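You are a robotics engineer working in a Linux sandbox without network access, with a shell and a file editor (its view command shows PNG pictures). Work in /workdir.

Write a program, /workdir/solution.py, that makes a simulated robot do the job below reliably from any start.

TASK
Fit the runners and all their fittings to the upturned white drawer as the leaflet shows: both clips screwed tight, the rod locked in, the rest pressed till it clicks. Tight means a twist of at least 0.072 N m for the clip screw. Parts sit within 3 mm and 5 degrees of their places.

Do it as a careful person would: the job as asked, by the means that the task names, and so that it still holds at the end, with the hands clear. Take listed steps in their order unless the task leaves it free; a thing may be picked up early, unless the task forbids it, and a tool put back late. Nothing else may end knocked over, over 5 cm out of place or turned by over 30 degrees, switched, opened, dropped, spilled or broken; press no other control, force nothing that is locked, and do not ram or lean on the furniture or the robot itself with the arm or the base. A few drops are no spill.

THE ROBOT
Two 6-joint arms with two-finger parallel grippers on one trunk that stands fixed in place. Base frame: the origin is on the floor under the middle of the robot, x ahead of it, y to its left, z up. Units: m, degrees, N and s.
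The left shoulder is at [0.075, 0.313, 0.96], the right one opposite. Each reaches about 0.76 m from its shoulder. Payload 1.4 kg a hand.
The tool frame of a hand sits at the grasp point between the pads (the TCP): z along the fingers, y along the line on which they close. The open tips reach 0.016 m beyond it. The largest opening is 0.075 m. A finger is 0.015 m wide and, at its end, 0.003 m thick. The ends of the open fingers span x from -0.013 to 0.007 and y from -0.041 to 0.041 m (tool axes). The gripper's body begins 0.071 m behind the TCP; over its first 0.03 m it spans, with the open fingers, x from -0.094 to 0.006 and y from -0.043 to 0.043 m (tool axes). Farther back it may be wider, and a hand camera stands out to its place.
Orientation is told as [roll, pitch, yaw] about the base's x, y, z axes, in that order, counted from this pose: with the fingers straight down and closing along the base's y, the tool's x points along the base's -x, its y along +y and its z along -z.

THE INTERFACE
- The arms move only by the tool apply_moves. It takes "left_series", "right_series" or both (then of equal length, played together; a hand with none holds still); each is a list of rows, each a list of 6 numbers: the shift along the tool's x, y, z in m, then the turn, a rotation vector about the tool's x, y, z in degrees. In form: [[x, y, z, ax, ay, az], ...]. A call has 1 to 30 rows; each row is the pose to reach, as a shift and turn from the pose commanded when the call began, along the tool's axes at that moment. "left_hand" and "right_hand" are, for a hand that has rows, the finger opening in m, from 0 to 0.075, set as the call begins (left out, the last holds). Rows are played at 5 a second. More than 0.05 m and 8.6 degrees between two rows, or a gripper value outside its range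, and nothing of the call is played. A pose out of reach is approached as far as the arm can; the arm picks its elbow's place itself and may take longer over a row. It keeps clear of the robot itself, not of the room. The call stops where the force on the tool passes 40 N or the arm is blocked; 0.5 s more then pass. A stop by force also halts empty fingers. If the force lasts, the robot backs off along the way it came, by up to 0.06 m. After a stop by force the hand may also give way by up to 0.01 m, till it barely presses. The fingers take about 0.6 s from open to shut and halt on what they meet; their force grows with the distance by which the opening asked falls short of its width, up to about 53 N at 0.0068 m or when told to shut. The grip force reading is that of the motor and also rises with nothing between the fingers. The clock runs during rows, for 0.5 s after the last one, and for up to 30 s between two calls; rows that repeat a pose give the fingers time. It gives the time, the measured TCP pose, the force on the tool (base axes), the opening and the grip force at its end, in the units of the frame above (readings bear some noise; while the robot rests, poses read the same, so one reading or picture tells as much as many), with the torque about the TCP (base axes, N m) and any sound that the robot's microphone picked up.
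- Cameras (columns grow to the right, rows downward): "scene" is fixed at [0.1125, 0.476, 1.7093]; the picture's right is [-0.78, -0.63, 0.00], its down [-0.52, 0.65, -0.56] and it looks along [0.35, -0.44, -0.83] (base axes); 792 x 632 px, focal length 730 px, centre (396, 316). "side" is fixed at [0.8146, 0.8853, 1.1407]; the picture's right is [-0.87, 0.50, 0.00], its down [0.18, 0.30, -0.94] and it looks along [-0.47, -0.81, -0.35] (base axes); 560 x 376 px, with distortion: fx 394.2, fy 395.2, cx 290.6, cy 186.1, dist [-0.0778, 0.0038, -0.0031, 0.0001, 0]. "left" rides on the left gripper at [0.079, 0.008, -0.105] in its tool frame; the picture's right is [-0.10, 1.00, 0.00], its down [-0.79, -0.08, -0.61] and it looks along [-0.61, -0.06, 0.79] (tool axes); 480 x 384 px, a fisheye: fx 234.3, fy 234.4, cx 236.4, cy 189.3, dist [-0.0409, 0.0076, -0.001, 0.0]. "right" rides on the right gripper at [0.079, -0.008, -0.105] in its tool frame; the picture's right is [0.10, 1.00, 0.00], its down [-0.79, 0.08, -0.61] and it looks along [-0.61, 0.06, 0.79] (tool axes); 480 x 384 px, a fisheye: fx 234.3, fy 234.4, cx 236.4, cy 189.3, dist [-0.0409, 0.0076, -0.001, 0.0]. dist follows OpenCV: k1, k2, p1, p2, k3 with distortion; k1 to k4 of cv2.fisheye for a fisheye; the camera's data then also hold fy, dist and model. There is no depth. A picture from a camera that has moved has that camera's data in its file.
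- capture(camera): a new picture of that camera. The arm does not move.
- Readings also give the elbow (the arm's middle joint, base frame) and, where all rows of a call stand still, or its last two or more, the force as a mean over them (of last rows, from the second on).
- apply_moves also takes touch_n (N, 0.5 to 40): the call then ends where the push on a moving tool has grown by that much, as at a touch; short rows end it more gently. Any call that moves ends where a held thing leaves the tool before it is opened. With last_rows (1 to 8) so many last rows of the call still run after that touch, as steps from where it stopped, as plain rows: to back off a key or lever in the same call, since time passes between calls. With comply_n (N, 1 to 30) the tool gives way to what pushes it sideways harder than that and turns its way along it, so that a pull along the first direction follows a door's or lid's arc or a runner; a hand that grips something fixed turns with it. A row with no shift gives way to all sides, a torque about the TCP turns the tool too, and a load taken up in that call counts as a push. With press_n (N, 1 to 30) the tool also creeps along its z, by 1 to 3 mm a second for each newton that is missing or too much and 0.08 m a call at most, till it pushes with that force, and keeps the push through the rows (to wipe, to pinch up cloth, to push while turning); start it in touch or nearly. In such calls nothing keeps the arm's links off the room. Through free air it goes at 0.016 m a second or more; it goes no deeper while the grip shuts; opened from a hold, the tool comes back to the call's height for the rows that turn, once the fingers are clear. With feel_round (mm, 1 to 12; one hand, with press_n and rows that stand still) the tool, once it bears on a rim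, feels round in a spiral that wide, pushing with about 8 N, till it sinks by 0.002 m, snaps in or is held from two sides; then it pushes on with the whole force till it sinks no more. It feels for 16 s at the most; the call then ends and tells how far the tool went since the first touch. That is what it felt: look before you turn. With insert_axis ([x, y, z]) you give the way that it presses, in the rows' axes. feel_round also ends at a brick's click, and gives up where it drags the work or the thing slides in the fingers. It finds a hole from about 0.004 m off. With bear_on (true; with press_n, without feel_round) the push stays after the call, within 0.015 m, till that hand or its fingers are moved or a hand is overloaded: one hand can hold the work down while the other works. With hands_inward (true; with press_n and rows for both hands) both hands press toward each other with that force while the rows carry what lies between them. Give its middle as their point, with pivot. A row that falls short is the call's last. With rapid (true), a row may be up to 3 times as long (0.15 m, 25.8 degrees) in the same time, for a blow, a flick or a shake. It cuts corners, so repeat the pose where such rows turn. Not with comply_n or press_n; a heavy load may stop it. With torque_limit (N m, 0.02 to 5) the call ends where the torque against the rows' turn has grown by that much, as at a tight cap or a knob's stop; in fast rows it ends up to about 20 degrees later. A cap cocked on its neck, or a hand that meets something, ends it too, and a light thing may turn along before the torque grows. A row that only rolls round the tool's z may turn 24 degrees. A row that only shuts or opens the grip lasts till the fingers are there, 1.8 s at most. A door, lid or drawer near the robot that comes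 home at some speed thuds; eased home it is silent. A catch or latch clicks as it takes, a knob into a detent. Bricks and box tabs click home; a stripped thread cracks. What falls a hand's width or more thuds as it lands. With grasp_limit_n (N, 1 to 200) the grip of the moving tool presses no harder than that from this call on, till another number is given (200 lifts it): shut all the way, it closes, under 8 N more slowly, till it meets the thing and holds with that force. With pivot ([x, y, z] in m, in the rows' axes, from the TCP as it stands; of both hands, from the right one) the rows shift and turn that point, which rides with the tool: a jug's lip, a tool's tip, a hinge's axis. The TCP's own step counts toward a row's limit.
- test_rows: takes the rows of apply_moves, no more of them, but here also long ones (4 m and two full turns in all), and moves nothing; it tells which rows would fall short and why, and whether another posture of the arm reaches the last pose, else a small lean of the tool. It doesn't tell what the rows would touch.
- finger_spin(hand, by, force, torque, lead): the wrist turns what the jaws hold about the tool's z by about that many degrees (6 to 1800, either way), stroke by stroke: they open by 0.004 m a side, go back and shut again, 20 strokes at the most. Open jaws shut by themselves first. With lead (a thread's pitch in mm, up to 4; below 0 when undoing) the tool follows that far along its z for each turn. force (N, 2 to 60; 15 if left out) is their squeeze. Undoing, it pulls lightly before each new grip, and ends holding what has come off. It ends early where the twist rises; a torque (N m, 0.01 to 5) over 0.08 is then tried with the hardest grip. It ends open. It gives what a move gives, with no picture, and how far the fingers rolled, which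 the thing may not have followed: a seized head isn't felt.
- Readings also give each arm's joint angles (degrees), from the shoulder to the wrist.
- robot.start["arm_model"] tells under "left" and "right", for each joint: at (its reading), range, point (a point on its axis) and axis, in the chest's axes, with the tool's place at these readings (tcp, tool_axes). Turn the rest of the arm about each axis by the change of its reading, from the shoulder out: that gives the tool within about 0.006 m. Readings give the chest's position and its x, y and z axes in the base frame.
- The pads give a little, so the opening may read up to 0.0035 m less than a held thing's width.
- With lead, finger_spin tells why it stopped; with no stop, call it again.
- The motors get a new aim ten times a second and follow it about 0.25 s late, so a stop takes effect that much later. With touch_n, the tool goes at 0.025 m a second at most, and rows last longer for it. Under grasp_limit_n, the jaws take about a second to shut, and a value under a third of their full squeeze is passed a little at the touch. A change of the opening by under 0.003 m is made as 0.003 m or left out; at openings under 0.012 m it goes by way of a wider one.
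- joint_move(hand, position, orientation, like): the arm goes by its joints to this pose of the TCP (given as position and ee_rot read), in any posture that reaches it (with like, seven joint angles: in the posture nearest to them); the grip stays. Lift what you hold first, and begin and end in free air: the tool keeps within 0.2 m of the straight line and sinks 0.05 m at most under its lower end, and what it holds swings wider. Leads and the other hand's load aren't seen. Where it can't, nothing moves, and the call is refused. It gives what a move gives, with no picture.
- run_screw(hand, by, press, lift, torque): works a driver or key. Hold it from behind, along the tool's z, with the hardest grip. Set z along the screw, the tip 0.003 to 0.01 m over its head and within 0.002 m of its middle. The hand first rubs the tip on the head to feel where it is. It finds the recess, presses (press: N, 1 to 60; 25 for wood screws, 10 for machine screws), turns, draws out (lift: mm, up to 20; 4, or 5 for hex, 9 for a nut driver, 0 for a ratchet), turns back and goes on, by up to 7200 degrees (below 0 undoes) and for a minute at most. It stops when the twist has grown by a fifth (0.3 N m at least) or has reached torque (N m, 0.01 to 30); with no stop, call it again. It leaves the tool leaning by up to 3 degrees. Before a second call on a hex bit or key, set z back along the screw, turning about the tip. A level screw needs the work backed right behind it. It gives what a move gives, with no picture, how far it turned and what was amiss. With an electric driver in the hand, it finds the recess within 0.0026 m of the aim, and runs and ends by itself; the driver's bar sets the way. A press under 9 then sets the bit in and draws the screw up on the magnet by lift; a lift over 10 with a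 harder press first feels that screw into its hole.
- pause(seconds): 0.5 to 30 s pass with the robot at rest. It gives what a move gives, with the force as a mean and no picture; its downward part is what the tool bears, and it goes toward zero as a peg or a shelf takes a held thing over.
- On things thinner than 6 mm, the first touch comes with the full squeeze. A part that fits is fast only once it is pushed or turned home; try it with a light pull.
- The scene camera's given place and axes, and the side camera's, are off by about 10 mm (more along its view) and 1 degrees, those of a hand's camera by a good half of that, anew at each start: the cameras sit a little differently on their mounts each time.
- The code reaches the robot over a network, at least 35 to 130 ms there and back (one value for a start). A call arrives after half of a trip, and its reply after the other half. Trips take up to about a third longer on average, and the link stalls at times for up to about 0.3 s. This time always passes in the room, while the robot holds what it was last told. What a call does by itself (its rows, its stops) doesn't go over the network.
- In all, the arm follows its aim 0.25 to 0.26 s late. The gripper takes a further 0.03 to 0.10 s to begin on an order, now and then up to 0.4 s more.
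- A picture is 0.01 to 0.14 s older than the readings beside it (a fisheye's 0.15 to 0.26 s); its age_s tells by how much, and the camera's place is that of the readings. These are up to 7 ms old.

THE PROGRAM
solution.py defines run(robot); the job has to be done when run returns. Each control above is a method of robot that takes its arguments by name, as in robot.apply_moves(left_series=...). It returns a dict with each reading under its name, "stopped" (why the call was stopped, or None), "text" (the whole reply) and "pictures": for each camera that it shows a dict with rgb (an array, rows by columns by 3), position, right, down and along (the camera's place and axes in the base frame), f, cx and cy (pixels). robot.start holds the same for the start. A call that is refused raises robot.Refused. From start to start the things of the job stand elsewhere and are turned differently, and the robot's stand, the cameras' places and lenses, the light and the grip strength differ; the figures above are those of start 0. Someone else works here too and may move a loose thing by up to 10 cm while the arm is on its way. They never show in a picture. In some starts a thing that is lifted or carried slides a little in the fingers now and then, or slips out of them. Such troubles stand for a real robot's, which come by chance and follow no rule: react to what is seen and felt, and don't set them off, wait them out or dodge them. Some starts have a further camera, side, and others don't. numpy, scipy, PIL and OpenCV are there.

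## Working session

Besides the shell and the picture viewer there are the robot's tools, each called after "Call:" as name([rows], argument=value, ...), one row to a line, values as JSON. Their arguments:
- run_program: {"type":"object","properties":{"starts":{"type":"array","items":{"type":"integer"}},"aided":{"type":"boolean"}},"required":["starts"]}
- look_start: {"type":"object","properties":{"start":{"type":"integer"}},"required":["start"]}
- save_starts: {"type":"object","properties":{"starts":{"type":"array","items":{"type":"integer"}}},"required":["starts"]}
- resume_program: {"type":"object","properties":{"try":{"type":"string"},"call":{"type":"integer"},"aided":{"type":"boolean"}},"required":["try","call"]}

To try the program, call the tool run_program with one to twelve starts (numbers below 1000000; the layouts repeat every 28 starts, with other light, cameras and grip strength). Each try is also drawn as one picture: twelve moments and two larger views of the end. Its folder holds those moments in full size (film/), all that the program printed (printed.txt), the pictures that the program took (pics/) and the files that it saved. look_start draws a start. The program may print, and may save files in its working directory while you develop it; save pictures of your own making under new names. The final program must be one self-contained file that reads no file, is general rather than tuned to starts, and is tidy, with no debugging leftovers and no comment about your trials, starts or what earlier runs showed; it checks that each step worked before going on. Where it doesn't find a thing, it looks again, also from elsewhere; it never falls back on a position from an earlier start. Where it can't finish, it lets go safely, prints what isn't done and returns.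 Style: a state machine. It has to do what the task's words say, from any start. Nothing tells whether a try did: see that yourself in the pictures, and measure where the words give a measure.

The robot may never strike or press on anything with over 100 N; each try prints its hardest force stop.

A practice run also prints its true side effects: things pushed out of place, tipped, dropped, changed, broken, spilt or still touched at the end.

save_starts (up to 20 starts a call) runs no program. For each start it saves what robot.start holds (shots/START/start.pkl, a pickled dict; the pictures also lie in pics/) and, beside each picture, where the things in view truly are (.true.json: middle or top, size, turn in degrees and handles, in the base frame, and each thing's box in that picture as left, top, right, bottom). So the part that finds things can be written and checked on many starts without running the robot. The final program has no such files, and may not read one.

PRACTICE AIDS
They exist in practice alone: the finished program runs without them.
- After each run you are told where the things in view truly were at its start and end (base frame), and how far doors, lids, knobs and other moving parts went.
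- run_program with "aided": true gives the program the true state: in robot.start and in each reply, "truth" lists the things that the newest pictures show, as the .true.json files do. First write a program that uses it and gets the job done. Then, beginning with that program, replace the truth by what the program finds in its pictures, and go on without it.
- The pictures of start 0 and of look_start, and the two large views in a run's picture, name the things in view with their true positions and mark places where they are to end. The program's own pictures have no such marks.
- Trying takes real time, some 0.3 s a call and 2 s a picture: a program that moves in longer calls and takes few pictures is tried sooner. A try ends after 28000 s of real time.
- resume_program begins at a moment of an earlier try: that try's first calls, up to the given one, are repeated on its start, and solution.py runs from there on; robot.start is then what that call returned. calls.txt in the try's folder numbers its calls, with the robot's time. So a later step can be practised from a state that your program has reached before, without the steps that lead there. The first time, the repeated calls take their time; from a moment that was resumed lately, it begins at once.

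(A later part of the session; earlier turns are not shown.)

```bash
cd /workdir && cat src/g_space.py src/x_dev.py src/x_run.py src/x_all.py src/x_mode.py tools/fake.py tools/brief.py tools/lg.sh build.sh
```

```text
# ---------------------------------------------------------------- free space

MARGINS = (0.5, 1.5, 2.5, 4, 6, 9, 13, 18)
HEADROOM = (0.3, 0.7, 1.0, 1.2, 4, 8, 12, 17)
BALLS = (21, 35, 47)
CORNER, CELLS = vec(-0.48, -0.68), (940, 1360)
TRAVEL = 5


def hand_points():
    """Points on a hand's skin in mm, with the finger that carries each and how much extra room it wants."""
    rows = []
    profile = np.array(FINGER)[::-1]
    for z in (TIP / MM, 8, 5, 2, -1, -4, -8, -13, -18, -24, -30, -37, -45, -53, -62, -71):
        near, far, a, b, c, d = (np.interp(z, profile[:, 0], profile[:, k]) for k in range(1, 7))
        zone = int(z < -6) + int(z < -32)
        for s in np.linspace(0, 1, 2 + int((near - far) / (7, 10, 20)[zone])):
            skin = [c + s * (d - c)] + [a + s * (b - a)] * (s in (0, 1))
            rows += [[near + s * (far - near), side * y, z, side, zone] for y in skin for side in (1, -1)]
    rows += [[x, y, z, 0, 2] for x in (-94, -69, -44, -19, 6) for y in (-43, 0, 43) for z in (-71, -86, -101) if y or x in (-94, 6)]
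    rows += [[-88, 0, -115, 0, 2], [10, 0, -114, 0, 3], [35, 0, -114, 0, 3], [58, 0, -114, 0, 3]]
    return np.array(sorted(rows, key=lambda row: row[4]), np.float32)


SKIN = hand_points()
TIP_SKIN = int((SKIN[:, 4] == 0).sum())


def skin_at(R, p, opening, rows=SKIN):
    points = (rows[:, :3] * MM) @ R.transpose(0, 2, 1).astype(np.float32) + p[:, None].astype(np.float32)
    return points + rows[:, 3:4] * (R[:, :, 1] * (np.asarray(opening) / 2).reshape(-1, 1)).astype(np.float32)[:, None]


def paint_heights(heights, bodies):
    for body in bodies:
        for s in body.shape.solids:
            if s.flat:
                continue
            V = apply(body.T, s.V)
            low = np.clip(np.floor((V[:, :2].min(0) - CORNER) / MM), 0, CELLS).astype(int)
            high = np.clip(np.ceil((V[:, :2].max(0) - CORNER) / MM), 0, CELLS).astype(int)
            x, y = (CORNER[k] + (np.arange(low[k], high[k]) + 0.5) * MM for k in (0, 1))
            top, bottom = np.full((len(x), len(y)), 1.0), np.full((len(x), len(y)), -1.0)
            for n, d in zip(s.N @ body.T[:3, :3].T, s.D):
                level = -(d - n @ body.T[:3, 3] + n[0] * x[:, None] + n[1] * y) / (n[2] if abs(n[2]) > 1e-5 else 1e-5)
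                top, bottom = (np.minimum(top, level), bottom) if n[2] > -1e-5 else (top, np.maximum(bottom, level))
            window = heights[low[0]:high[0], low[1]:high[1]]
            np.maximum(window, np.where(top >= bottom, top * 1e4, -1000).astype(np.int16), out=window)
    return heights


def ground_heights(table):
    """The table at this pose, with the leaflets behind the board and the room's sides, in tenths of a mm."""
    u, v = np.meshgrid(*[CORNER[k] / MM + np.arange(CELLS[k], dtype=np.float32) + 0.5 for k in (0, 1)], indexing='ij')
    x, y = (a * u + b * v + c / MM for a, b, _, c in inv(table)[:2])
    heights = np.where(x > -196, 0.0, -100.0)
    behind = x - np.where(y > -5, 285, 232)
    heights = np.where(behind > 0, np.minimum(1.74 * behind, 270), heights)
    heights[(y > 640) & (x > -196)] = 100
    heights[y < -585] = 600
    return (heights * 10).astype(np.int16)


def disk(radius):
    s = np.arange(-int(radius + 0.5), int(radius + 0.5) + 1)
    return (np.hypot(s[:, None], s) <= radius + 0.5).astype(np.uint8)


class Space:
    """Height maps of what stands on the table, grown by several margins."""

    def __init__(self, scene, without=None):
        self.table = scene.table.T
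        self.heights = grown = paint_heights(scene.ground.copy(), scene.landmarks(without) + scene.surroundings(without)[1:])
        self.fine = np.empty((len(MARGINS), *CELLS), np.int16)
        reached = 0
        for k, (margin, headroom) in enumerate(zip(MARGINS, HEADROOM)):
            grown, reached = cv2.dilate(grown, disk(int(margin + 0.5) - reached)), int(margin + 0.5)
            self.fine[k] = grown + int(10 * headroom)
        small = cv2.dilate(self.heights, np.ones((4, 4), np.uint8), anchor=(0, 0))[::4, ::4]
        self.coarse = np.array([np.max([cv2.dilate(small, disk(s * r / 4)) + int(10 * r * math.sqrt(1 - max(s - 0.2, 0) ** 2))
                                        for s in (0.3, 0.55, 0.8, 1.0)], 0) for r in BALLS])

    @staticmethod
    def cells(points, size=1):
        i, j = (np.clip(((points[..., k] - CORNER[k]) * (1000 / size)).astype(np.int32), 0, CELLS[k] // size - 1) for k in (0, 1))
        return i * (CELLS[1] // size) + j

    def height(self, points, level=None):
        return (self.heights if level is None else self.fine[level]).ravel()[self.cells(np.asarray(points))] * 1e-4

    def levels(self, points, zones, most):
        """For each set of points, how many of the margins it keeps: 0 means that it strikes something."""
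        cells, z = self.cells(points) + zones * self.heights.size, points[..., 2] * 1e4
        kept, alive = np.zeros(len(points), int), np.arange(len(points))
        for level in range(most):
            at = np.minimum(cells[alive] + level * self.heights.size, cells[alive] % self.heights.size + self.fine[1:].size)
            alive = alive[(z[alive] > self.fine.ravel()[at]).all(1)]
            kept[alive] += 1
        return kept

    def clearance(self, hand, R, p, q, opening, most=4, spare=0.0):
        """The number of margins that the hand keeps at each of these poses."""
        opening = np.broadcast_to(opening, len(p))
        centres, sizes = balls_at(hand, R, p, q), np.array([0, 1, 1, 2, 2, 2])
        over = centres[..., 2] - self.coarse.ravel()[self.cells(centres, 4) + sizes * self.coarse[0].size] * 1e-4
        kept = np.where(over.min(1) > spare, most, 0)
        for rows in (SKIN[:TIP_SKIN], SKIN[TIP_SKIN:]):
            alive = np.flatnonzero(kept)
            for i in np.array_split(alive, 1 + len(alive) // 2000):
                kept[i] = np.minimum(kept[i], self.levels(skin_at(R[i], p[i], opening[i], rows), rows[:, 4].astype(np.int32), most))
        return kept

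    def sight(self, eyes, point):
        """Whether the point can be seen from each of these places."""
        s = np.r_[np.arange(0.004, 0.04, 0.004), np.arange(0.04, 0.2, 0.01)]
        ways = (eyes - point) / np.linalg.norm(eyes - point, axis=1, keepdims=True)
        line = point + ways[:, None] * s[:, None]
        return (line[..., 2] > self.height(line)).all(1)


def stack(poses):
    poses = np.asarray(poses)
    return poses[:, :3, :3], poses[:, :3, 3]


def route(arm, space, goal, load=None):
    """Joint angles to pass on the way to the joint angles goal, clear of everything; load is points in the tool frame."""
    hand, start = arm.hand, arm.q

    def raised(q, height, back):
        T = forward(hand, q)
        inward = unit((shoulder(hand) - T[:3, 3]) * vec(1, 1, 0))
        return np.clip(solve(hand, shifted(T, height * EZ + back * inward)), FLOOR + 0.06, HIGH - 0.06)

    def kept(stops):
        path = np.vstack([np.linspace(a, b, 2 + int(np.abs(b - a).max() / 0.03)) for a, b in zip(stops, stops[1:])])
        R, p = arm.calibration.true_many(path)
        levels = space.clearance(hand, R, p, path, arm.opening, TRAVEL + 1, 0.006)
        if load is not None:
            levels = np.minimum(levels, space.levels(load @ R.transpose(0, 2, 1) + p[:, None], 0, TRAVEL + 1))
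        ends = [np.linalg.norm(p - p[k], axis=1) + 0.15 * np.abs(path - path[k]).max(1) for k in (0, -1)]
        wanted = np.minimum(np.minimum(levels[0] + ends[0] // 0.02, levels[-1] + ends[1] // 0.02), TRAVEL + 1)
        room = room_of(hand, path)
        cramped = np.maximum(min(room[0], room[-1], 2.0) - 0.5 - room, 0).sum()
        overboard = 0 if load is None else np.maximum(min(p[0, 0], p[-1, 0], -0.15) - 0.012 - p[:, 0], 0).sum() / 0.05
        floor = np.minimum(np.minimum(p[0, 2] + 0.3 * ends[0], p[-1, 2] + 0.3 * ends[1]) - 0.008, 0.065)
        skimming = np.maximum(floor - p[:, 2], 0).sum() / 0.03
        return float(np.sum(np.maximum(wanted - levels, 0) ** 2 * (1 + 3 * (levels < 2))) + cramped + overboard + skimming)

    plans = [[start, goal]]
    low = [forward(hand, q)[2, 3] - TABLE_HEIGHT for q in (start, goal)]
    for top in (0.06, 0.1, 0.14, 0.18, 0.22, 0.27):
        for back in (0.0, 0.05, -0.06, -0.12):
            lifts = [[raised(q, h, back * (h > 0.03)) for h in sorted({min(top - z, 0.03), top - z}) if h > 0]
                     for q, z in zip((start, goal), low)]
            plans.append([start] + lifts[0] + lifts[1][::-1] + [goal])
    for top in (0.2, 0.27):
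        lifts = [raised(q, max(top - z, 0), 0) for q, z in zip((start, goal), low)]
        plans.append([start, lifts[0], arm.rest, lifts[1], goal])
    faults = []
    for plan in plans:
        faults.append(kept(plan))
        if faults[-1] == 0:
            break
    return plans[int(np.argmin(faults))][1:], min(faults)


def attitudes(leans, step):
    """Tool orientations: every lean in every direction, with every roll."""
    turns = [turn(EZ, a) @ turn(EY, -lean) @ turn(EZ, roll - a) @ DOWN for lean in leans
             for a in np.arange(0, 360, 360 / max(1, round(360 * math.sin(math.radians(lean)) / step)))
             for roll in np.arange(-180, 180, step)]
    return np.array(turns)


VIEW_ATTITUDES = attitudes((0, 15, 30, 45, 60), 20)
VIEW_RAYS = np.array([[0, -0.15, 1], [0, -0.5, 1], [0.45, -0.25, 1], [-0.45, -0.25, 1], [0, 0.1, 1]])


def viewpoint(arm, space, point, distance, others=(), steep=1.0):
    """Joint angles from which the hand's camera sees the point well, and from another side than the others did."""
    rays = VIEW_RAYS / np.linalg.norm(VIEW_RAYS, axis=1, keepdims=True)
    spots = np.vstack([apply(arm.mount, rays * distance * s) for s in (1, 1.25, 1.6, 2.1)])
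    R = np.repeat(VIEW_ATTITUDES, len(spots), 0)
    p = point - (VIEW_ATTITUDES @ spots.T).transpose(0, 2, 1).reshape(-1, 3)
    q, room = arm.calibration.joints_many(R, p)
    eyes = p + R @ arm.mount[:3, 3]
    far = np.linalg.norm(eyes - point, axis=1)
    ways = (eyes - point) / far[:, None]
    cost = 3 * np.log(far / distance) + steep * 3 * (1 - ways[:, 2]) + 0.5 * np.abs(q - arm.q).max(1) \
        + np.tile([0, 0.2, 0.3, 0.3, 0.3], len(p) // len(rays))
    for eye in others:
        cost += 4 * np.exp(-(np.degrees(np.arccos(np.clip(ways @ unit(eye - point), -1, 1))) / 32) ** 2)
    for shunned in arm.shunned:
        cost += 8 * np.exp(-((q - shunned) ** 2).sum(1) / 0.3)
    tips = p[:, 2] + TIP * R[:, 2, 2] - 0.04 * np.abs(R[:, 2, 1])
    order = np.flatnonzero((room > 4) & (tips > max(point[2] + 0.022, 0.036)))
    order = order[np.argsort(cost[order])][:1500]
    if not len(order):
        return None
    free = space.clearance(arm.hand, R[order], p[order], q[order], WIDEST, TRAVEL + 3, 0.012) > TRAVEL + 2
    hidden = sum(~space.sight(eyes[order], point + d * EZ) for d in (0.0, 0.006, 0.014))
    total = cost[order] + hidden + 100 * ~free
    return q[order[total.argmin()]] if total.min() < 50 else None

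import pickle,os,time,traceback,resource
np.set_printoptions(precision=2,suppress=True,linewidth=200)
LOG=open('log.txt','w',buffering=1)
def log(*a): print(*a,file=LOG)
NAMES={'clip':'locking clip','screw':'clip screw','wheel':'height wheel','lever':'release lever','runner':'runner','damper':'soft close damper','buffer':'end buffer','bearing':'rod bearing','rod':'pinion rod','lock':'rod lock'}
def true_board(robot):
    t=[t for t in robot.start['truth'] if t['name']=='right runner'][0]['centre']
    return pose(None,(t[0],t[1]+0.212,0.72))
class Spy:
    def __init__(s,robot): s.r=robot;s.start=robot.start;s.Refused=robot.Refused;s.n=0;s.pics=0;s.real={};s.t0=time.time();s.truth=robot.start.get('truth');s.t=0
    def __getattr__(s,name):
        def call(**k):
            t0=time.time();r=getattr(s.r,name)(**k);s.real[name]=s.real.get(name,0)+time.time()-t0;s.n+=1;s.t=r.get('t',s.t)
            if r.get('truth'): s.truth=r['truth']
            extra={a:b for a,b in r.items() if a not in('text','pictures','truth','t','taken','stops so far','head pan, tilt') and not a.startswith(('left_','right_','chest')) and 'joints allow' not in a and b}
            if extra: log(f'   #{s.n} t={s.t:.0f}',name,extra)
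            return r
        return call
def told(robot,board,part,near):
    L=[t for t in robot.truth if NAMES[part.kind.name] in t['name']]
    if not L: return None
    t=min(L,key=lambda t:norm(t['centre']-board[:3,3]-near))
    return ((t['centre']-board[:3,3])*1e3).round(0),t['yaw'],t['tilt'],((np.array(t['foot_top_z'])-.72)*1e3).round(0)
def off(A,B): return np.r_[(A-B)[:3,3]*1e3,np.degrees(log3(A[:3,:3]@B[:3,:3].T))]
def stamp(robot): return f"sim {robot.t:.0f} calls {robot.n} real {time.time()-robot.t0:.0f} cpu {time.process_time():.0f} rss {resource.getrusage(0).ru_maxrss//1024} "+' '.join(f'{k} {v:.0f}' for k,v in robot.real.items())
def keep(view,**more):
    return dict(rgb=view.rgb.astype(np.uint8),T=view.T.copy(),focal=view.focal,middle=view.middle,dist=view.dist,model=view.model,own=[b.T for b in view.own],score=getattr(view,'score',0),**more)
START=int(os.getcwd().split('start')[1]) if 'start' in os.getcwd() else 0

def fmt(a):
    if isinstance(a,(float,np.floating)): return f'{a:.4g}'
    if isinstance(a,np.ndarray): return '['+' '.join(f'{x:.1f}' for x in a.ravel())+']'
    if isinstance(a,(tuple,list)): return '('+' '.join(map(fmt,a))+')'
    return str(a)
SPY=None
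def note(*a): log(f'{SPY.t:5.0f} '+' '.join(map(fmt,a)))
def truth_of(job,part,near):
    if not SPY.truth or BOARD is None: return None
    L=[t for t in SPY.truth if NAMES[part.kind.name] in t['name']]
    if not L: return None
    t=min(L,key=lambda t:norm(t['centre']-BOARD-near))
    return t if norm(t['centre']-BOARD-near)<0.12 else None
def told(job,part,near):
    t=truth_of(job,part,near)
    return '' if t is None else 'TRUE'+fmt(((t['centre']-BOARD)*1e3,t['yaw'],t['tilt']))
def told_off(job,part,T):
    c=part.body(T).centre();t=truth_of(job,part,c)
    return f'tilt {between(T[:3,2],EZ):.0f}'+('' if t is None else f"/{t['tilt']} ERR"+fmt((c+BOARD-t['centre'])*1e3))
VIEWS=open('views.pk','wb')
def note_view(job,view,expected):
    SPY.pics+=1
    d=keep(view,hand=job.arm.hand,n=SPY.pics,call=SPY.n,tool=view.tool,held=job.held,part=job.part and job.part.name,parts=[(p.state,p.T) for p in job.scene.parts],q=job.arm.q,mount=job.arm.mount);del d['rgb']
    pickle.dump(d,VIEWS);VIEWS.flush();note(f'  view {SPY.pics} #{SPY.n}',round(view.score,2),off(view.tool,expected))
def att(T): return f"lean{between(T[:3,2],-EZ):.0f}{'c' if T[2,0]<-0.05 else 'f'} cz{T[2,1]:.1f}"
def note_part(job): note('==',job.part.name,job.part.state,job.part.tries,f'#{SPY.n}',job.part.body().centre()*1e3,f'tilt {between(job.part.T[:3,2],EZ):.0f}')
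def note_take(job,t):
    if t is None: return note('take NONE')
    G=inv(t.held);note(f'take {t.plan.arm.hand[0].upper()} {t.strain:.1f}/{t.cost:.1f} w{t.width*1e3:.0f} o{t.opening*1e3:.0f}',att(t.tool),'tip',apply(G,(0,0,TIP))*1e3,'c',G[:3,1],'ROUGH'*t.rough)
def note_leave(job,L): note('leave',L and (L[1],att(L[0]@inv(job.held)),L[0][:3,3]*1e3,f'tilt {between(L[0][:3,2],EZ):.0f}'))
def run(robot):
    global SPY,BOARD
    SPY=robot=Spy(robot);BOARD=true_board(robot)[:3,3] if robot.start.get('truth') else None
    scene=Scene();board=find_board(robot.start['pictures'],scene);note('board',board[:3,3]*1e3)
    job=Job(robot,scene,board);DEV(job);state,troubles=job.choose,0;skipped=[]
    while troubles<25:
        if state is None:
            job.part=next((p for p in job.order if p.state!='home'),None)
            if job.part is None or job.held is not None: break
            skipped.append(job.part);note('GIVE UP',job.part.name)
            job.order=[p for p in job.order if p is not job.part and not(p.kind.host==job.part.kind.name and job.part.hand in(p.hand,'left' if p.kind.name=='rod' else ''))];state=job.choose
        if robot.t>LIMIT and job.held is None: note('TIME');break
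        try: state=state()
        except Exception as e:
            note('TROUBLE',state.__name__,repr(e)[:100],traceback.format_exc()[-700:] if not isinstance(e,Trouble) else [f.name for f in traceback.extract_tb(e.__traceback__)][1:-1]);state=job.recover;troubles+=1+4*(not isinstance(e,Trouble))
    job.finish();note('END',stamp(robot))
    print('left:',[p.name for p in skipped+job.order if p.state!='home'],'troubles',troubles,stamp(robot)[:40])
LIMIT=2700
def DEV(job): pass
LIMIT=800
def DEV(job):
    hand='left' if START//28%2==0 else 'right'
    job.order=[p for p in job.order if p.hand==hand and p.kind.name not in('rod',)]
"""Dry run of solution.py on a crude kinematic stand-in.  usage: fake.py start"""
import sys,os,pickle,json,time
START=int(sys.argv[1]);d=f'/workdir/fake/f_start{START}';os.makedirs(d,exist_ok=True);os.chdir(d)
exec(compile(open('/workdir/solution.py').read(),'solution.py','exec'))
class Fake:
    class Refused(Exception): pass
    def __init__(s):
        rng=s.rng=np.random.default_rng(START);c,L=pickle.load(open('/workdir/v/loose.pkl','rb'))[START%28]
        s.board=pose(None,c);s.scene=sc=Scene();s.ground=ground_heights();s.t=0;s.spin={h:0 for h in SIGN}
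        L=list(L)
        for k in('bearing','lock'):
            if rng.random()<0.45: L.append((k,vec(190,-rng.uniform(80,400),0) if rng.random()<0.5 else vec(rng.uniform(-150,150),-445,0),dict(tilt=90 if k=='bearing' else 0)))
        for k,q,t in L:
            p=sc.part(k,'left' if q[1]>0 else 'right');p.state='lost';sp=Space(s.ground,sc.landmarks()+sc.surroundings()[1:])
            rests=[r for r in p.rests if r[1]>8];down=min(rests,key=lambda r:abs(between(r[0],-EZ)-t['tilt'])+rng.uniform(0,3))[0]
            R=turn(EZ,rng.uniform(0,360) if k!='runner' else 90)@facing(down);T=pose(R,q*MM*vec(1,1,0)-R@p.shape.centre*vec(1,1,0)-EZ*(R[2]@p.hull.T).min())
            out=EX*np.sign(q[0]) if abs(q[1])<432 else EY*np.sign(q[1])
            for i in range(40):
                P=apply(T,p.shape.points)
                if (P[:,2]-sp.height(P,0)).min()>-0.001: break
                T=shifted(T,out*MM)
            p.T,p.state=T,'loose'
        s.cal={h:Calibration(h,s.board) for h in SIGN};s.G={h:Gripper(h) for h in SIGN}
        for c in s.cal.values(): c.x[6:12]=rng.normal(size=6)*np.radians([.3,.5,.5,2,1,1])
        s.cmd={h:pose(DOWN,(0.25,0.46*SIGN[h],0.993)) for h in SIGN};s.q={h:solve(h,s.cmd[h]) for h in SIGN};s.w={h:0.075 for h in SIGN};s.held={h:None for h in SIGN};s.f=0
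        s.start=s.reply();s.start['pictures']={h:s.picture(h) for h in SIGN};s.start['pictures']['scene']=s.picture('scene');s.start['truth']=s.truth()
    def truth(s):
        return [dict(name=(p.hand+' ')*(p.kind.name=='runner')+NAMES[p.kind.name],centre=p.body().centre()*vec(1,1,1)+s.board[:3,3]+0*EZ,yaw=0,tilt=round(between(p.T[:3,2],EZ))) for p in s.scene.parts]
    def tool(s,h): return s.cal[h].true(s.q[h])
    def reply(s,**more):
        r=dict(stopped=None,t=s.t,text='',**more)
        for h in SIGN:
            T=forward(h,s.q[h]);r[h+'_position']=T[:3,3];r[h+'_ee_rot']=Rotation.from_matrix(T[:3,:3]@DOWN.T).as_euler('xyz',degrees=True)
            r[h+'_ft_force']=[0,0,s.f];r[h+'_moment']=[0,0,0.06+0.13*(s.spin[h]>2200)];r[h+'_grip_width']=s.w[h];r[h+'_grasp_force']=0
        return r
    def picture(s,h):
        if h=='scene':
            P=dict(f=730,cx=396,cy=316,rgb=np.zeros((632,792,3)));ax=np.array([[-.78,-.63,0],[-.52,.65,-.56],[.35,-.44,-.83]]).T;told_T=pose(Rotation.from_matrix(ax).as_matrix(),(.1125,.476,1.7093));T=inv(s.board)@told_T
        else:
            P=dict(f=234.3,fy=234.4,cx=236.4,cy=189.3,dist=[-.0409,.0076,-.001,0],model='fisheye',rgb=np.zeros((384,480,3)));told_T=forward(h,s.q[h])@s.G[h].camera;T=s.tool(h)@s.G[h].camera
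        P.update(position=told_T[:3,3],right=told_T[:3,0],down=told_T[:3,1],along=told_T[:3,2]);v=View(P);v.T=T
        y,x=np.mgrid[:v.height,:v.width].reshape(2,-1);sc=s.scene
        B=[sc.table,sc.board,sc.drawer,sc.driver]+[p.body() for p in sc.parts]+([] if h=='scene' else s.G[h].bodies(s.w[h],s.tool(h)))
        _,_,_,paint,n=cast(T[:3,3],v.rays(np.c_[x,y]),B);im=(shade(paint,n)*(1+0.08*n[:,:1]+0.04*n[:,1:2])).reshape(v.height,v.width,3).astype(np.float32)
        P['rgb']=np.clip(cv2.GaussianBlur(im,(0,0),0.8)+s.rng.normal(size=im.shape)*1.5,0,255).astype(np.uint8);return P
    def capture(s,camera):
        s.t+=2;return dict(pictures={camera:s.picture(camera)},truth=s.truth())
    def sunk(s,h,q,sp):
        p,H=s.held[h];T=s.cal[h].true(q)@H
        for home in(p.seat,p.slot):
            N=p.nearest(home,T)
            if norm(apply(T,p.pegs)[:2]-apply(N,p.pegs)[:2])<0.003 and gap(N,T)[1]<9: return N[2,3]+(p.kind.stands if home is p.seat and s.spin[h]==0 else 0)-T[2,3],T,home is p.seat
        P=apply(T,p.hull);return (sp.height(P)-P[:,2]).max(),T,False
    def apply_moves(s,**k):
        heard=stop=None
        for h in SIGN:
            rows=k.get(h+'_series')
            if not rows: continue
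            assert len(rows)<=30;lim=3 if k.get('rapid') else 1;prev=np.eye(4)
            for r in rows:
                S=pose(exp3(np.radians(r[3:])),r[:3]);a,b=gap(prev,S);prev=S
                if a>0.05*lim or b>8.6*lim: raise s.Refused('row')
            o=k.get(h+'_hand');T=s.tool(h)
            if o is not None and s.held[h] and o>s.w[h]:
                p,H=s.held[h];s.held[h]=None;N=p.nearest(p.seat,p.T)
                if p.apart(p.T,N)<0.007: p.T,p.state=raised(N,p.kind.stands*(s.spin[h]<2200)),'home'
                else:
                    down=min((d for d0,m in p.rests if m>8 for d in p.twins@d0),key=lambda d:between(p.T[:3,:3]@d,-EZ));R=facing(p.T[:3,:3]@down)@p.T[:3,:3];c=apply(p.T,p.balance);p.state='lost'
                    z=Space(s.ground,s.scene.landmarks()).height(c);p.T,p.state=pose(R,(c-R@p.balance)*vec(1,1,0)+EZ*(z-(R[2]@p.hull.T).min())),'loose'
            if o is not None and not s.held[h]:
                if o<0.002:
                    for p in s.scene.parts:
                        H=inv(T)@p.T;P=apply(H,np.vstack([p.shape.points,p.shape.V]));near=(P[:,2]<TIP)&(P[:,0]<0.0065)&(P[:,0]>-0.004+P[:,2]-TIP)&(np.abs(P[:,1])<s.w[h]/2+0.002)
                        c=apply(H,p.balance)
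                        if p.state!='home' and (near.sum()>1 or norm(c-GRIP_POINT)<0.02 or p.kind.name in('runner','clip') and norm(c-GRIP_POINT)<0.04):
                            if p.grips is None: p.grips=Grips.of(p)
                            g=p.grips;best=max(((np.sum(g.R*(tw.T@inv(H)[:3,:3]),(1,2))-200*np.linalg.norm(g.p-tw.T@inv(H)[:3,3],axis=1),tw) for tw in p.twins),key=lambda x:x[0].max());i=best[0].argmax()
                            H=Job.squared(H@pose(best[1]),inv(pose(g.R[i],g.p[i])));s.held[h]=(p,H);p.state='held';o=g.width[i]-0.001;break
                s.w[h]=o
            before=s.tool(h);c0=s.cmd[h];qc=getattr(s,'free',{}).get(h,s.q[h]).copy()
            for r in rows:
                c=solve(h,c0@pose(exp3(np.radians(r[3:])),r[:3]))+USUAL_BIAS;pl=play_at(c)
                qc=np.where(np.abs(c-qc)>pl,c-np.sign(c-qc)*pl*s.rng.uniform(0.85,1,6),qc)
            s.free={**getattr(s,'free',{}),h:qc};s.cmd[h]=s.cmd[h]@prev;s.q[h]=qc;s.t+=0.2*len(rows)+0.6;s.f=0
            if qc[2]<FORE_BEND+0.2: print('OUT OF REACH at',s.t)
            if s.held[h]:
                p,H=s.held[h];p.state='held';sp=Space(s.ground,s.scene.landmarks()+s.scene.surroundings()[1:])
                T=s.tool(h)@H;N=p.nearest(p.seat,T);seat=False;home=None
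                for hm in sorted((p.seat,p.slot),key=lambda m:norm((m-p.T)[:3,3]))[:1]:
                    N=p.nearest(hm,T);d=apply(T,p.pegs)-apply(N,p.pegs)
                    if norm(d[:2])<(0.1 if getattr(p,'inside',0) else 0.0035) and gap(N,T)[1]<25 and d[2]<p.kind.depth: home=hm;break
                p.inside=home is not None
                if p.inside:
                    seat=home is p.seat;goal=apply(N,p.pegs)+EZ*p.kind.stands*(seat and s.spin[h]==0);F=np.zeros(3);k3=3 if apply(T,p.pegs)[2]<goal[2] else 2
                    for i in range(4):
                        T=s.tool(h)@H;J=jacobian(h,s.q[h]);J=(J[:3]+np.cross(J[3:].T,apply(T,p.pegs)-s.tool(h)[:3,3]).T)[:k3]
                        F[:k3]+=np.linalg.solve(J/SPRING@J.T,(goal-apply(T,p.pegs))[:k3]);s.q[h]=qc+J.T@F[:k3]/SPRING
                    s.f=F[2]
                else:
                    for i in range(4):
                        P=apply(s.tool(h)@H,p.hull);pen=(sp.height(P)-P[:,2]).max()
                        if pen>0: s.q[h]=solve(h,shifted(forward(h,s.q[h]),pen*EZ))
                p.T=s.tool(h)@H
                if seat and s.f>12 and p.kind.name not in('clip','screw') and not getattr(p,'snapped',0): heard='snap';p.snapped=1
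                if p.kind.name=='screw' and k.get('torque_limit'):
                    s.spin[h]+=1200
                    if s.spin[h]>2200: stop='torque'
                elif p.kind.name=='screw' and s.spin[h]>2200: s.q[h]=s.q[h]-np.eye(6)[5]*0.017
        r=s.reply(heard=heard,truth=s.truth());r['stopped']=stop
        return r
_tw=Job.twist
Job.twist=lambda j,T,sq:(_tw(j,T,sq),1)[1]
F=Fake();_tb=true_board;true_board=lambda r:F.board
def DEV(job):
    for sc in(job.scene,F.scene):
        for p in sc.parts:
            if p.kind.name in('clip','screw') and p.state=='slot': p.T,p.state=p.seat,'home'
_sv=Job.survey
def sv(j):
    r=_sv(j);DEV(j);return r
Job.survey=sv
Job.in_slot=(lambda f:lambda j,p,v:vec(1,1) if p.kind.name in('clip','screw') else f(j,p,v))(Job.in_slot)
run(F);print(START,[(p.name,p.state) for p in F.scene.parts if p.state not in('home',)])
"""one line per part: time, events.  usage: brief.py rundir..."""
import sys,re
for d in sys.argv[1:]:
    print('#',d);cur=None;out='';t0=0
    def flush(t):
        if cur: print(f'{t0:5d} +{t-t0:<4d}{cur}:',re.sub(r'(.)\1{3,}',lambda m:m.group(1)+str(len(m.group(0))),out))
    for l in open(d+'/log.txt'):
        m=re.match(r'\s*(\d+) (\S+) ?(.*)',l)
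        if not m: continue
        t,k,r=int(m[1]),m[2],m[3]
        if k=='==':
            w=r.split();n=' '.join(w[:1 if w[0]=='rod' else 2]);st=w[1 if w[0]=='rod' else 2]
            if n!=cur: flush(t);cur,out,t0=n,'',t
            out+=' '+{'slot':'S','loose':'L','lost':'?','set':'='}[st]
        elif k=='take': out+='N' if 'NONE' in r else 'R' if 'ROUGH' in r else 't'
        elif k=='dab': out+='.'
        elif k=='push': out+='P' if 'snap' in r or 'click' in r else 'p'
        elif k=='laid': out+='_'
        elif k=='shut': out+='g' if float(r.split()[0])>0.003 else '0'
        elif k=='stroke': out+='s' if 'True' in r else 'x'
        elif k=='twist': out+='T'
        elif k=='check': out+='c'
        elif k=='swept': out+='~'
        elif k=='rake': out+='k'
        elif k=='pull': out+='u'
        elif k=='TROUBLE': out+='!'
        elif k=='GIVE': out+='#'
    flush(t)
#!/bin/sh
# lg.sh run_start t0 t1 [extra exclusion]
awk -v a=$2 -v b=$3 '{t=$1; if ($1 ~ /^#/) {t=substr($2,3)} } t+0>=a && t+0<=b' /workdir/runs/$1/log.txt | grep -v " go [0-9]* 0$\|view \|cover${4:+\\|$4}" | sed 's/-0\.0/0/g; s/\.0\b//g' | cut -c1-170
#!/bin/sh
# usage: build.sh module...   (core modules are always included)
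cd /workdir/src && cat a_base.py b_shapes.py c_vision.py d_models.py e_arm.py f_scene.py g_space.py $(for m in "$@"; do echo $m.py; done) > ../solution.py && python -m py_compile ../solution.py
```

```bash
cd /workdir && cat src/a_base.py src/d_models.py
```

```text
import math
import re

import cv2
import numpy as np
from scipy.spatial import ConvexHull
from scipy.spatial.transform import Rotation

MM = 1e-3
EX, EY, EZ = np.eye(3)
DOWN = np.diag([-1.0, 1.0, -1.0])


# ---------------------------------------------------------------- rigid motions

def vec(*values):
    return np.array(values, float)


def unit(v):
    return v / max(np.linalg.norm(v), 1e-12)


def norm(v):
    return float(np.linalg.norm(v))


def exp3(w):
    return cv2.Rodrigues(np.asarray(w, float))[0]


def log3(R):
    return Rotation.from_matrix(R).as_rotvec()


def turn(axis, degrees):
    return exp3(unit(np.asarray(axis, float)) * math.radians(degrees))


def angle(R):
    return math.degrees(math.acos(min(1.0, max(-1.0, (R[0, 0] + R[1, 1] + R[2, 2] - 1) / 2))))


def between(a, b):
    return math.degrees(math.acos(min(1.0, max(-1.0, float(unit(a) @ unit(b))))))


def pose(R=None, p=(0, 0, 0)):
    T = np.eye(4)
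    if R is not None:
        T[:3, :3] = R
    T[:3, 3] = p
    return T


def inv(T):
    return pose(T[:3, :3].T, -T[:3, :3].T @ T[:3, 3])


def apply(T, points):
    return np.asarray(points) @ T[:3, :3].T + T[:3, 3]


def shifted(T, d):
    return pose(T[:3, :3], T[:3, 3] + d)


def blend(A, B, s):
    R = A[:3, :3] @ exp3(s * log3(A[:3, :3].T @ B[:3, :3]))
    return pose(R, A[:3, 3] + s * (B[:3, 3] - A[:3, 3]))


def gap(A, B):
    return norm(A[:3, 3] - B[:3, 3]), angle(A[:3, :3].T @ B[:3, :3])


def from_rpy(rpy):
    return Rotation.from_euler('xyz', rpy, degrees=True).as_matrix() @ DOWN


# ---------------------------------------------------------------- arm kinematics

UPPER, FORE, LINK, FORE_BEND = 0.264, 0.25226, 0.074, math.radians(13.76)
WRIST = vec(-0.044, 0, -0.1663)
LOW = np.radians([-140, -88, 2, -88, -88, -118])
HIGH = np.radians([140, 118, 175, 88, 88, 118])
SPRING = vec(80, 80, 80, 10, 10, 10)
LEAST_BEND = 13
SIGN = {'left': 1, 'right': -1}


def rot_x(a):
    c, s = math.cos(a), math.sin(a)
    return np.array([[1, 0, 0], [0, c, -s], [0, s, c]])


def rot_y(a):
    c, s = math.cos(a), math.sin(a)
    return np.array([[c, 0, s], [0, 1, 0], [-s, 0, c]])


def rot_z(a):
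    c, s = math.cos(a), math.sin(a)
    return np.array([[c, -s, 0], [s, c, 0], [0, 0, 1]])


def shoulder(hand):
    return vec(0.06, 0.3 * SIGN[hand], 0.96)


def chain(hand, q):
    """The tool's pose, and a point on each joint's axis with that axis."""
    Z = rot_z(q[0])
    along = lambda a: Z @ vec(math.sin(a), 0, math.cos(a))
    p1 = shoulder(hand) + 0.02 * Z[:, 0]
    p2 = p1 + UPPER * along(q[1])
    p3 = p2 + FORE * along(q[1] + q[2] - FORE_BEND)
    p4 = p3 + LINK * along(q[1] + q[2] + q[3])
    R4 = Z @ rot_y(q[1] + q[2] + q[3])
    R = R4 @ rot_x(q[4]) @ rot_z(q[5])
    points = np.array([shoulder(hand), p1, p2, p3, p4, p4])
    axes = np.array([EZ, Z[:, 1], Z[:, 1], Z[:, 1], R4[:, 0], R[:, 2]])
    return pose(R, p4 - R @ WRIST), points, axes


def forward(hand, q):
    return chain(hand, q)[0]


def forward_many(hand, q):
    a = np.cumsum(q[:, 1:4], 1) - [0, FORE_BEND, 0]
    out, up = 0.02 + np.sin(a) @ [UPPER, FORE, LINK], np.cos(a) @ [UPPER, FORE, LINK]
    R = (Rotation.from_euler('ZYX', np.c_[q[:, 0], a[:, 2], q[:, 4]]) * Rotation.from_rotvec(q[:, 5:] * EZ)).as_matrix()
    return R, shoulder(hand) + np.c_[out * np.cos(q[:, 0]), out * np.sin(q[:, 0]), up] - R @ WRIST


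def levers(q):
    """How far the hand's weight hangs out from each joint."""
    a = np.cumsum(q[:, 1:4], 1) - [0, FORE_BEND, 0]
    c, s = np.cos(q[:, 4]), np.sin(q[:, 4])
    x, y = 0.014 * np.cos(q[:, 5]), 0.014 * np.sin(q[:, 5])
    out = np.sin(a) * [UPPER, FORE, LINK]
    out[:, 2] += np.cos(a[:, 2]) * x + np.sin(a[:, 2]) * (y * s + 0.0663 * c)
    return np.c_[0 * x, np.cumsum(out[:, ::-1], 1)[:, ::-1], (0.0663 * s - y * c) * np.cos(a[:, 2]), 0 * x]


def balls_at(hand, R, p, q):
    """Centres of the balls that cover the camera, the hand's motor (two) and the wrist (three)."""
    on_hand = np.array([[87, 8.5 * SIGN[hand], -115], [-44, 0, -110], [-44, 0, -140]]) * MM @ R.transpose(0, 2, 1) + p[:, None]
    wrist = p + R @ WRIST
    across = np.cos(q[:, 5:]) * R[:, :, 0] - np.sin(q[:, 5:]) * R[:, :, 1]
    knuckle = wrist - LINK * (np.sin(q[:, 4:5]) * np.cross(R[:, :, 2], across) + np.cos(q[:, 4:5]) * R[:, :, 2])
    return np.concatenate([on_hand, np.stack([wrist, wrist - 0.06 * across, knuckle], 1)], 1)


def trunk_room(hand, q):
    """How far the arm stays outside the zone that the robot keeps free round its own trunk."""
    R, p = forward_many(hand, q)
    corners = np.array([[x, side * y, z] for x, y, z in ((0, 38, 0), (-85, 35, -75), (0, 50, -70)) for side in (1, -1)]) * MM
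    P = np.concatenate([balls_at(hand, R, p, q), corners @ R.transpose(0, 2, 1) + p[:, None]], 1)
    bar = np.stack([P[..., 0] - 0.157, np.abs(P[..., 1]) - 0.43, np.abs(P[..., 2] - 0.824) - 0.031], -1)
    bar = np.linalg.norm(np.maximum(bar, 0), axis=-1) + np.minimum(bar.max(-1), 0)
    column = np.hypot(np.hypot(P[..., 0] - 0.06, np.abs(P[..., 1]) - 0.3), np.maximum(0.85 - P[..., 2], 0)) - 0.055
    return (np.minimum(bar, column) - vec(21, 37, 30, 34, 50, 55, 20, 20, 33, 33, 22, 22) * MM).min(1)


def room_of(hand, q):
    """Degrees to the nearest joint limit, to the stretched elbow or, roughly, to the trunk."""
    room = np.minimum(np.degrees(np.minimum(q - LOW, HIGH - q).min(1)), (np.degrees(q[:, 2] - FORE_BEND) - LEAST_BEND) / 2)
    ahead = np.sin(np.cumsum(q[:, 1:4], 1) - [0, FORE_BEND, 0]) @ [UPPER, FORE, LINK] * np.cos(q[:, 0])
    near = np.flatnonzero((room > -3) & (ahead < 0.3))
    if len(near):
        room[near] = np.minimum(room[near], trunk_room(hand, q[near]) / (2.5 * MM))
    return room


def loaded(hand, q, points, force):
    """The commands under which the tool, held at these joint angles, pushes with a force at these points of its own."""
    def along(q):
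        R, p = forward_many(hand, q)
        return (p + (R @ points[..., None])[..., 0]) @ force

    return q + np.array([along(q + 1e-4 * e) - along(q - 1e-4 * e) for e in np.eye(6)]).T / 2e-4 / SPRING


def jacobian(hand, q):
    T, points, axes = chain(hand, q)
    return np.vstack([np.cross(axes, T[:3, 3] - points).T, axes.T])


def solve_many(hand, R, p):
    """Elbow-up joint angles for many tool poses; one that is out of reach gets a stretched elbow."""
    w = p + R @ WRIST - shoulder(hand)
    q0 = np.arctan2(w[:, 1], w[:, 0])
    c, s = np.cos(q0)[:, None], np.sin(q0)[:, None]
    radial, side = c * R[:, 0] + s * R[:, 1], c * R[:, 1] - s * R[:, 0]
    q4 = -np.arcsin(np.clip(side[:, 2], -1, 1))
    q5 = np.arctan2(side[:, 0], side[:, 1])
    total = np.arctan2(radial[:, 2], R[:, 2, 2]) % (2 * math.pi)
    r = np.hypot(w[:, 0], w[:, 1]) - 0.02 - LINK * np.sin(total)
    z = w[:, 2] - LINK * np.cos(total)
    bend = np.arccos(np.clip((r * r + z * z - UPPER ** 2 - FORE ** 2) / (2 * UPPER * FORE), -1, 1))
    q1 = np.arctan2(r, z) - np.arctan2(FORE * np.sin(bend), UPPER + FORE * np.cos(bend))
    return np.stack([q0, q1, bend + FORE_BEND, total - q1 - bend - FORE_BEND, q4, q5], 1)


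def solve(hand, T):
    return solve_many(hand, T[None, :3, :3], T[None, :3, 3])[0]


def read_pose(hand, reply):
    return pose(from_rpy(reply[hand + '_ee_rot']), reply[hand + '_position'])


def rows_of(start, poses):
    back = inv(start)
    steps = [back @ T for T in poses]
    return [[float(v) for v in np.r_[S[:3, 3], np.degrees(log3(S[:3, :3]))]] for S in steps]


# ---------------------------------------------------------------- the job's things, in mm
# The board frame has its origin on the table under the middle of the board, with x away from the robot.
# A part's frame has its origin on the face that bears when the part is home, with z up and x as the board's.

TABLE_HEIGHT = 0.72
BOARD_TOP, FLOOR_TOP = 18, 85
HANDLE_Y = 395 * MM
CLIP_AT, RUNNER_AT = vec(-88, 72, FLOOR_TOP), vec(5, 114, FLOOR_TOP)
CLIP_TOP, RUNNER_TOP = CLIP_AT + vec(0, 0, 12), RUNNER_AT + vec(0, 0, 22)
CLIP_PEGS, RUNNER_PEGS = [(-4, -17), (-18, 18)], [(-85, 4), (75, 4)]


def clip_solids(side):
    return [box('black', -11, 26, -26, 26, 0, 12), box('black', -26, -11, -9, 26, 0, 12),
            round_hole('deep', -12, 0, 2.4, 12), round_hole('deep', 12, 12, 3.1, 12),
            slot_hole('deep', 14, -14, 14.8, 5.7, 12)] + [peg('black', x, y, 2.8, -6, 0, sides=12) for x, y in CLIP_PEGS]


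def screw_solids(side):
    return [lathe('steel', 0, 0, [(4.5, 0), (4.5, 3), (3.6, 4)], sides=16), peg('steel', 0, 0, 2, -18, 0, sides=12)]


def wheel_solids(side):
    return [peg('grey', 0, 0, 10.8, 0, 9.8), peg('grey', 0, 0, 2.8, -7, 0, sides=12)]


def lever_solids(side):
    return [soft_box('red', -21, 21, -7, 7, 0, 9.7, 1.2), soft_box('red', 13, 21, -7, 7, 6, 17.6, 1.2),
            box('red', -6, 8, -2.5, 2.5, -7, 0)]


def runner_solids(side):
    holes = [round_hole('deep', -100, 0, 3.2, 21.8), slot_hole('deep', 0, 0, 30.8, 5.8, 21.8),
             slot_hole('deep', 94, 0, 14.6, 5.8, 21.8)]
    lugs = [box('steel', x - 15, x + 15, 11, 13, 21.8, 37.5) for x in (-59, 59)]
    return [box('steel', -117, 117, -13, 13, 0, 21.8)] + holes + lugs \
        + [peg('steel', x, y, 2.8, -6, 0, sides=12) for x, y in RUNNER_PEGS]


def damper_solids(side):
    return [soft_box('blue', -26, 26, -8, 8, 0, 15.7, 1.5), box('blue', -21, 9, -2.5, 2.5, -6, 0),
            peg('steel', 0, 8, 1.7, -42, -26, 0, 10), box('ivory', -47, -42, -4.8, 4.8, 2.5, 13.5)]


def buffer_solids(side):
    return [lathe('black', 0, 0, [(7.8, 0), (7.8, 11), (7, 13), (5, 14)]), peg('black', 0, 0, 2.8, -7, 0, sides=12)]


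def bearing_solids(side):
    paint = 'ivory' if side > 0 else 'black'
    return [box(paint, -13.8, -4.6, -10.8, 10.8, 0, 21.6), box(paint, 4.6, 13.8, -10.8, 10.8, 0, 21.6),
            box(paint, -4.6, 4.6, -10.8, 10.8, 0, 7.5), box(paint, -7, 7, -2.5, 2.5, -6, 0)]


def rod_solids(side):
    return [peg('steel', 0, 0, 4.1, -124, 124, 0, 12)] + [peg('grey', 0, 0, 9.6, x - 4, x + 4, 0, 16) for x in (-97, 97)]


def lock_solids(side):
    return [soft_box('orange', -14, 14, -11, 11, 0, 8.6, 1), box('orange', -4, 4, -10, 10, -5, 0)]


class Kind:
    """A kind of part, as it lies on the left side: its places, what it goes into, how deep, how high it is let go,
    its weight and the push that it takes."""

    def __init__(self, name, solids, slot, seat, host, depth, folds, stands=0, weight=0.0, push=24):
        self.name, self.solids, self.slot, self.seat, self.weight, self.push = name, solids, slot, seat, weight, push
        self.host, self.depth, self.folds, self.stands = host, depth * MM, folds, stands * MM


ROUND = 0
KINDS = {k.name: k for k in (
    Kind('clip', clip_solids, vec(-115, 285, BOARD_TOP), CLIP_AT, 'drawer', 6, 1, push=10),
    Kind('screw', screw_solids, vec(-135, 345, BOARD_TOP + 8), CLIP_TOP + vec(-12, 0, 0), 'clip', 18, ROUND, 5, push=3),
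    Kind('wheel', wheel_solids, vec(-80, 345, BOARD_TOP), CLIP_TOP + vec(12, 12, 0), 'clip', 7, ROUND),
    Kind('lever', lever_solids, vec(-31, 285, BOARD_TOP), CLIP_TOP + vec(13, -14, 0), 'clip', 7, 1),
    Kind('runner', runner_solids, vec(0, 212, BOARD_TOP), RUNNER_AT, 'drawer', 6, 1, weight=1.3, push=28),
    Kind('damper', damper_solids, vec(76, 275, BOARD_TOP), RUNNER_TOP + vec(6, 0, 0), 'runner', 6, 1),
    Kind('buffer', buffer_solids, vec(-25, 345, BOARD_TOP), RUNNER_TOP + vec(-100, 0, 0), 'runner', 7, ROUND),
    Kind('bearing', bearing_solids, vec(40, 330, BOARD_TOP), RUNNER_TOP + vec(94, 0, 0), 'runner', 6, 2),
    Kind('rod', rod_solids, vec(0, 395, 36), RUNNER_TOP * vec(1, 0, 1) + vec(94, 0, 12), 'bearing', 14, 2, weight=0.8, push=6),
    Kind('lock', lock_solids, vec(105, 330, BOARD_TOP), RUNNER_TOP + vec(94, 0, 22), 'bearing', 5, 2))}


def both_sides(solids):
    return solids + mirrored(solids, -1)


def table_solids():
    return [box('table', -195.5, 520, -605, 590, -30, 0)]


def board_solids():
    top = BOARD_TOP
    stops = [box('block', 96, 137.5, 140.5, 152.5, top, 29.5), box('block', -132, -102, 155.7, 167.7, top, 29.5),
             box('block', -145.5, -133.7, 130, 167.7, top, 29.5)]
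    slots = [slot_hole('pit', 105, 330, 8.6, 20, top), slot_hole('pit', -30, 285, 14.8, 5.8, top),
             slot_hole('pit', 70, 275, 30.8, 5.8, top), slot_hole('pit', 40, 330, 14.8, 5.8, top),
             round_hole('pit', -80, 345, 3.1, top), round_hole('pit', -25, 345, 3.1, top), round_hole('pit', -135, 345, 2.3, top)]
    slots += [round_hole('pit', x - 115, y + 285, 3.1, top) for x, y in CLIP_PEGS]
    slots += [round_hole('pit', x, y + 212, 3.1, top) for x, y in RUNNER_PEGS]
    cradle = [box('block', x - 5, x + 5, 395 + a, 395 + b, top, 37.5) for x in (-60, 60) for a, b in ((4.6, 10), (-10, -4.6))]
    return [box('board', -175, 175, -430, 430, 0, top)] + both_sides(stops + slots) + cradle


def driver_solids():
    y, z = -395, 33
    rails = [box('block', -105, 100, y + a, y + a + 5, BOARD_TOP, 25) for a in (-23, 18)]
    return rails + [peg('yellow', y, z, 15, -108, -92, 0, 12), lathe('black', y, z, [(17, -92), (17, -55), (13, -25)], 0, 12),
                    peg('yellow', y, z, 13, -25, -2, 0, 12), peg('steel', y, z, 3, -2, 100, 0, 8)]


def drawer_solids():
    holes = [round_hole('bore', *(CLIP_AT[:2] + at), 3.1, FLOOR_TOP) for at in CLIP_PEGS]
    holes += [round_hole('bore', *(RUNNER_AT[:2] + at), 3.1, FLOOR_TOP) for at in RUNNER_PEGS]
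    half = [box('white', -115, 125, 127.8, 140, BOARD_TOP, 98), round_hole('bore', -100, 72, 2.3, FLOOR_TOP)] + holes
    return [box('white', -115, 125, -127.8, 127.8, BOARD_TOP, FLOOR_TOP), box('white', 112.6, 125, -96.2, 96.2, FLOOR_TOP, 98),
            box('walnut', -132.8, -114.9, -154.8, 154.8, BOARD_TOP, 110)] + both_sides(half)


# ---------------------------------------------------------------- the gripper, in mm and in its tool frame

FINGER = [(9.6, 6.8, -3.9, 0, 0, 2.5, 3.4), (8.2, 6.5, -5.4, 0, 0, 3.1, 3.8), (-4.3, 6.7, -16.5, 0.6, 0, 5.2, 5.7),
          (-17.3, 6.9, -28.9, 1.5, 0.9, 7.5, 8.2), (-33.7, 7.1, -43.1, 2.7, 1.8, 14.1, 14.9),
          (-46.7, 7, -58, 3.4, 3.4, 19.7, 20.6), (-55.9, 7.6, -80.4, 5.6, 4.9, 22.8, 24.5), (-67.6, 8.2, -92, 7.5, 6, 24.6, 24.6)]
LONG_FINGER = FINGER[:-1] + [(-74.4, 4, -73, 7.5, 8.9, 25.4, 22.3)]
TIP, WIDEST = 10.9 * MM, 0.075


def finger_solids(profile, x0, x1):
    """A finger whose pad lies in the plane y = 0, and its slide."""
    rings = [[[near, a, z], [far, b, z], [near, c, z], [far, d, z]] for z, near, far, a, b, c, d in profile]
    return [('hand', np.array(upper + lower, float)) for upper, lower in zip(rings, rings[1:])] + [box('hand', x0, x1, -35, 20, -77, -69.5)]


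def palm_solids():
    return [box('hand', -84, 0, -36.9, 36.9, -91.3, -75.9), peg('hand', -44, 0, 28.8, -165, -91.5, sides=12)]


class Gripper:
    """The bodies of a hand and the place where its camera is meant to sit."""

    def __init__(self, hand):
        self.side = side = SIGN[hand]
        self.fingers = [Shape(mirrored(finger_solids(LONG_FINGER, -33.4, 7.7), side), 2),
                        Shape(mirrored(finger_solids(FINGER, -93.7, -46.3), -side), 2)]
        self.palm = Shape(palm_solids(), 3)
        along = unit(vec(-0.6085, -0.06 * side, 0.7914))
        right = unit(np.cross(along, EZ))
        self.camera = pose(np.c_[right, np.cross(along, right), along], (0.0798, 0.0078 * side, -0.11))

    def bodies(self, opening, T=np.eye(4)):
        half = self.side * opening / 2
        return [Body(self.fingers[0], T @ pose(None, (0, half, 0))), Body(self.fingers[1], T @ pose(None, (0, -half, 0))),
                Body(self.palm, T)]
```

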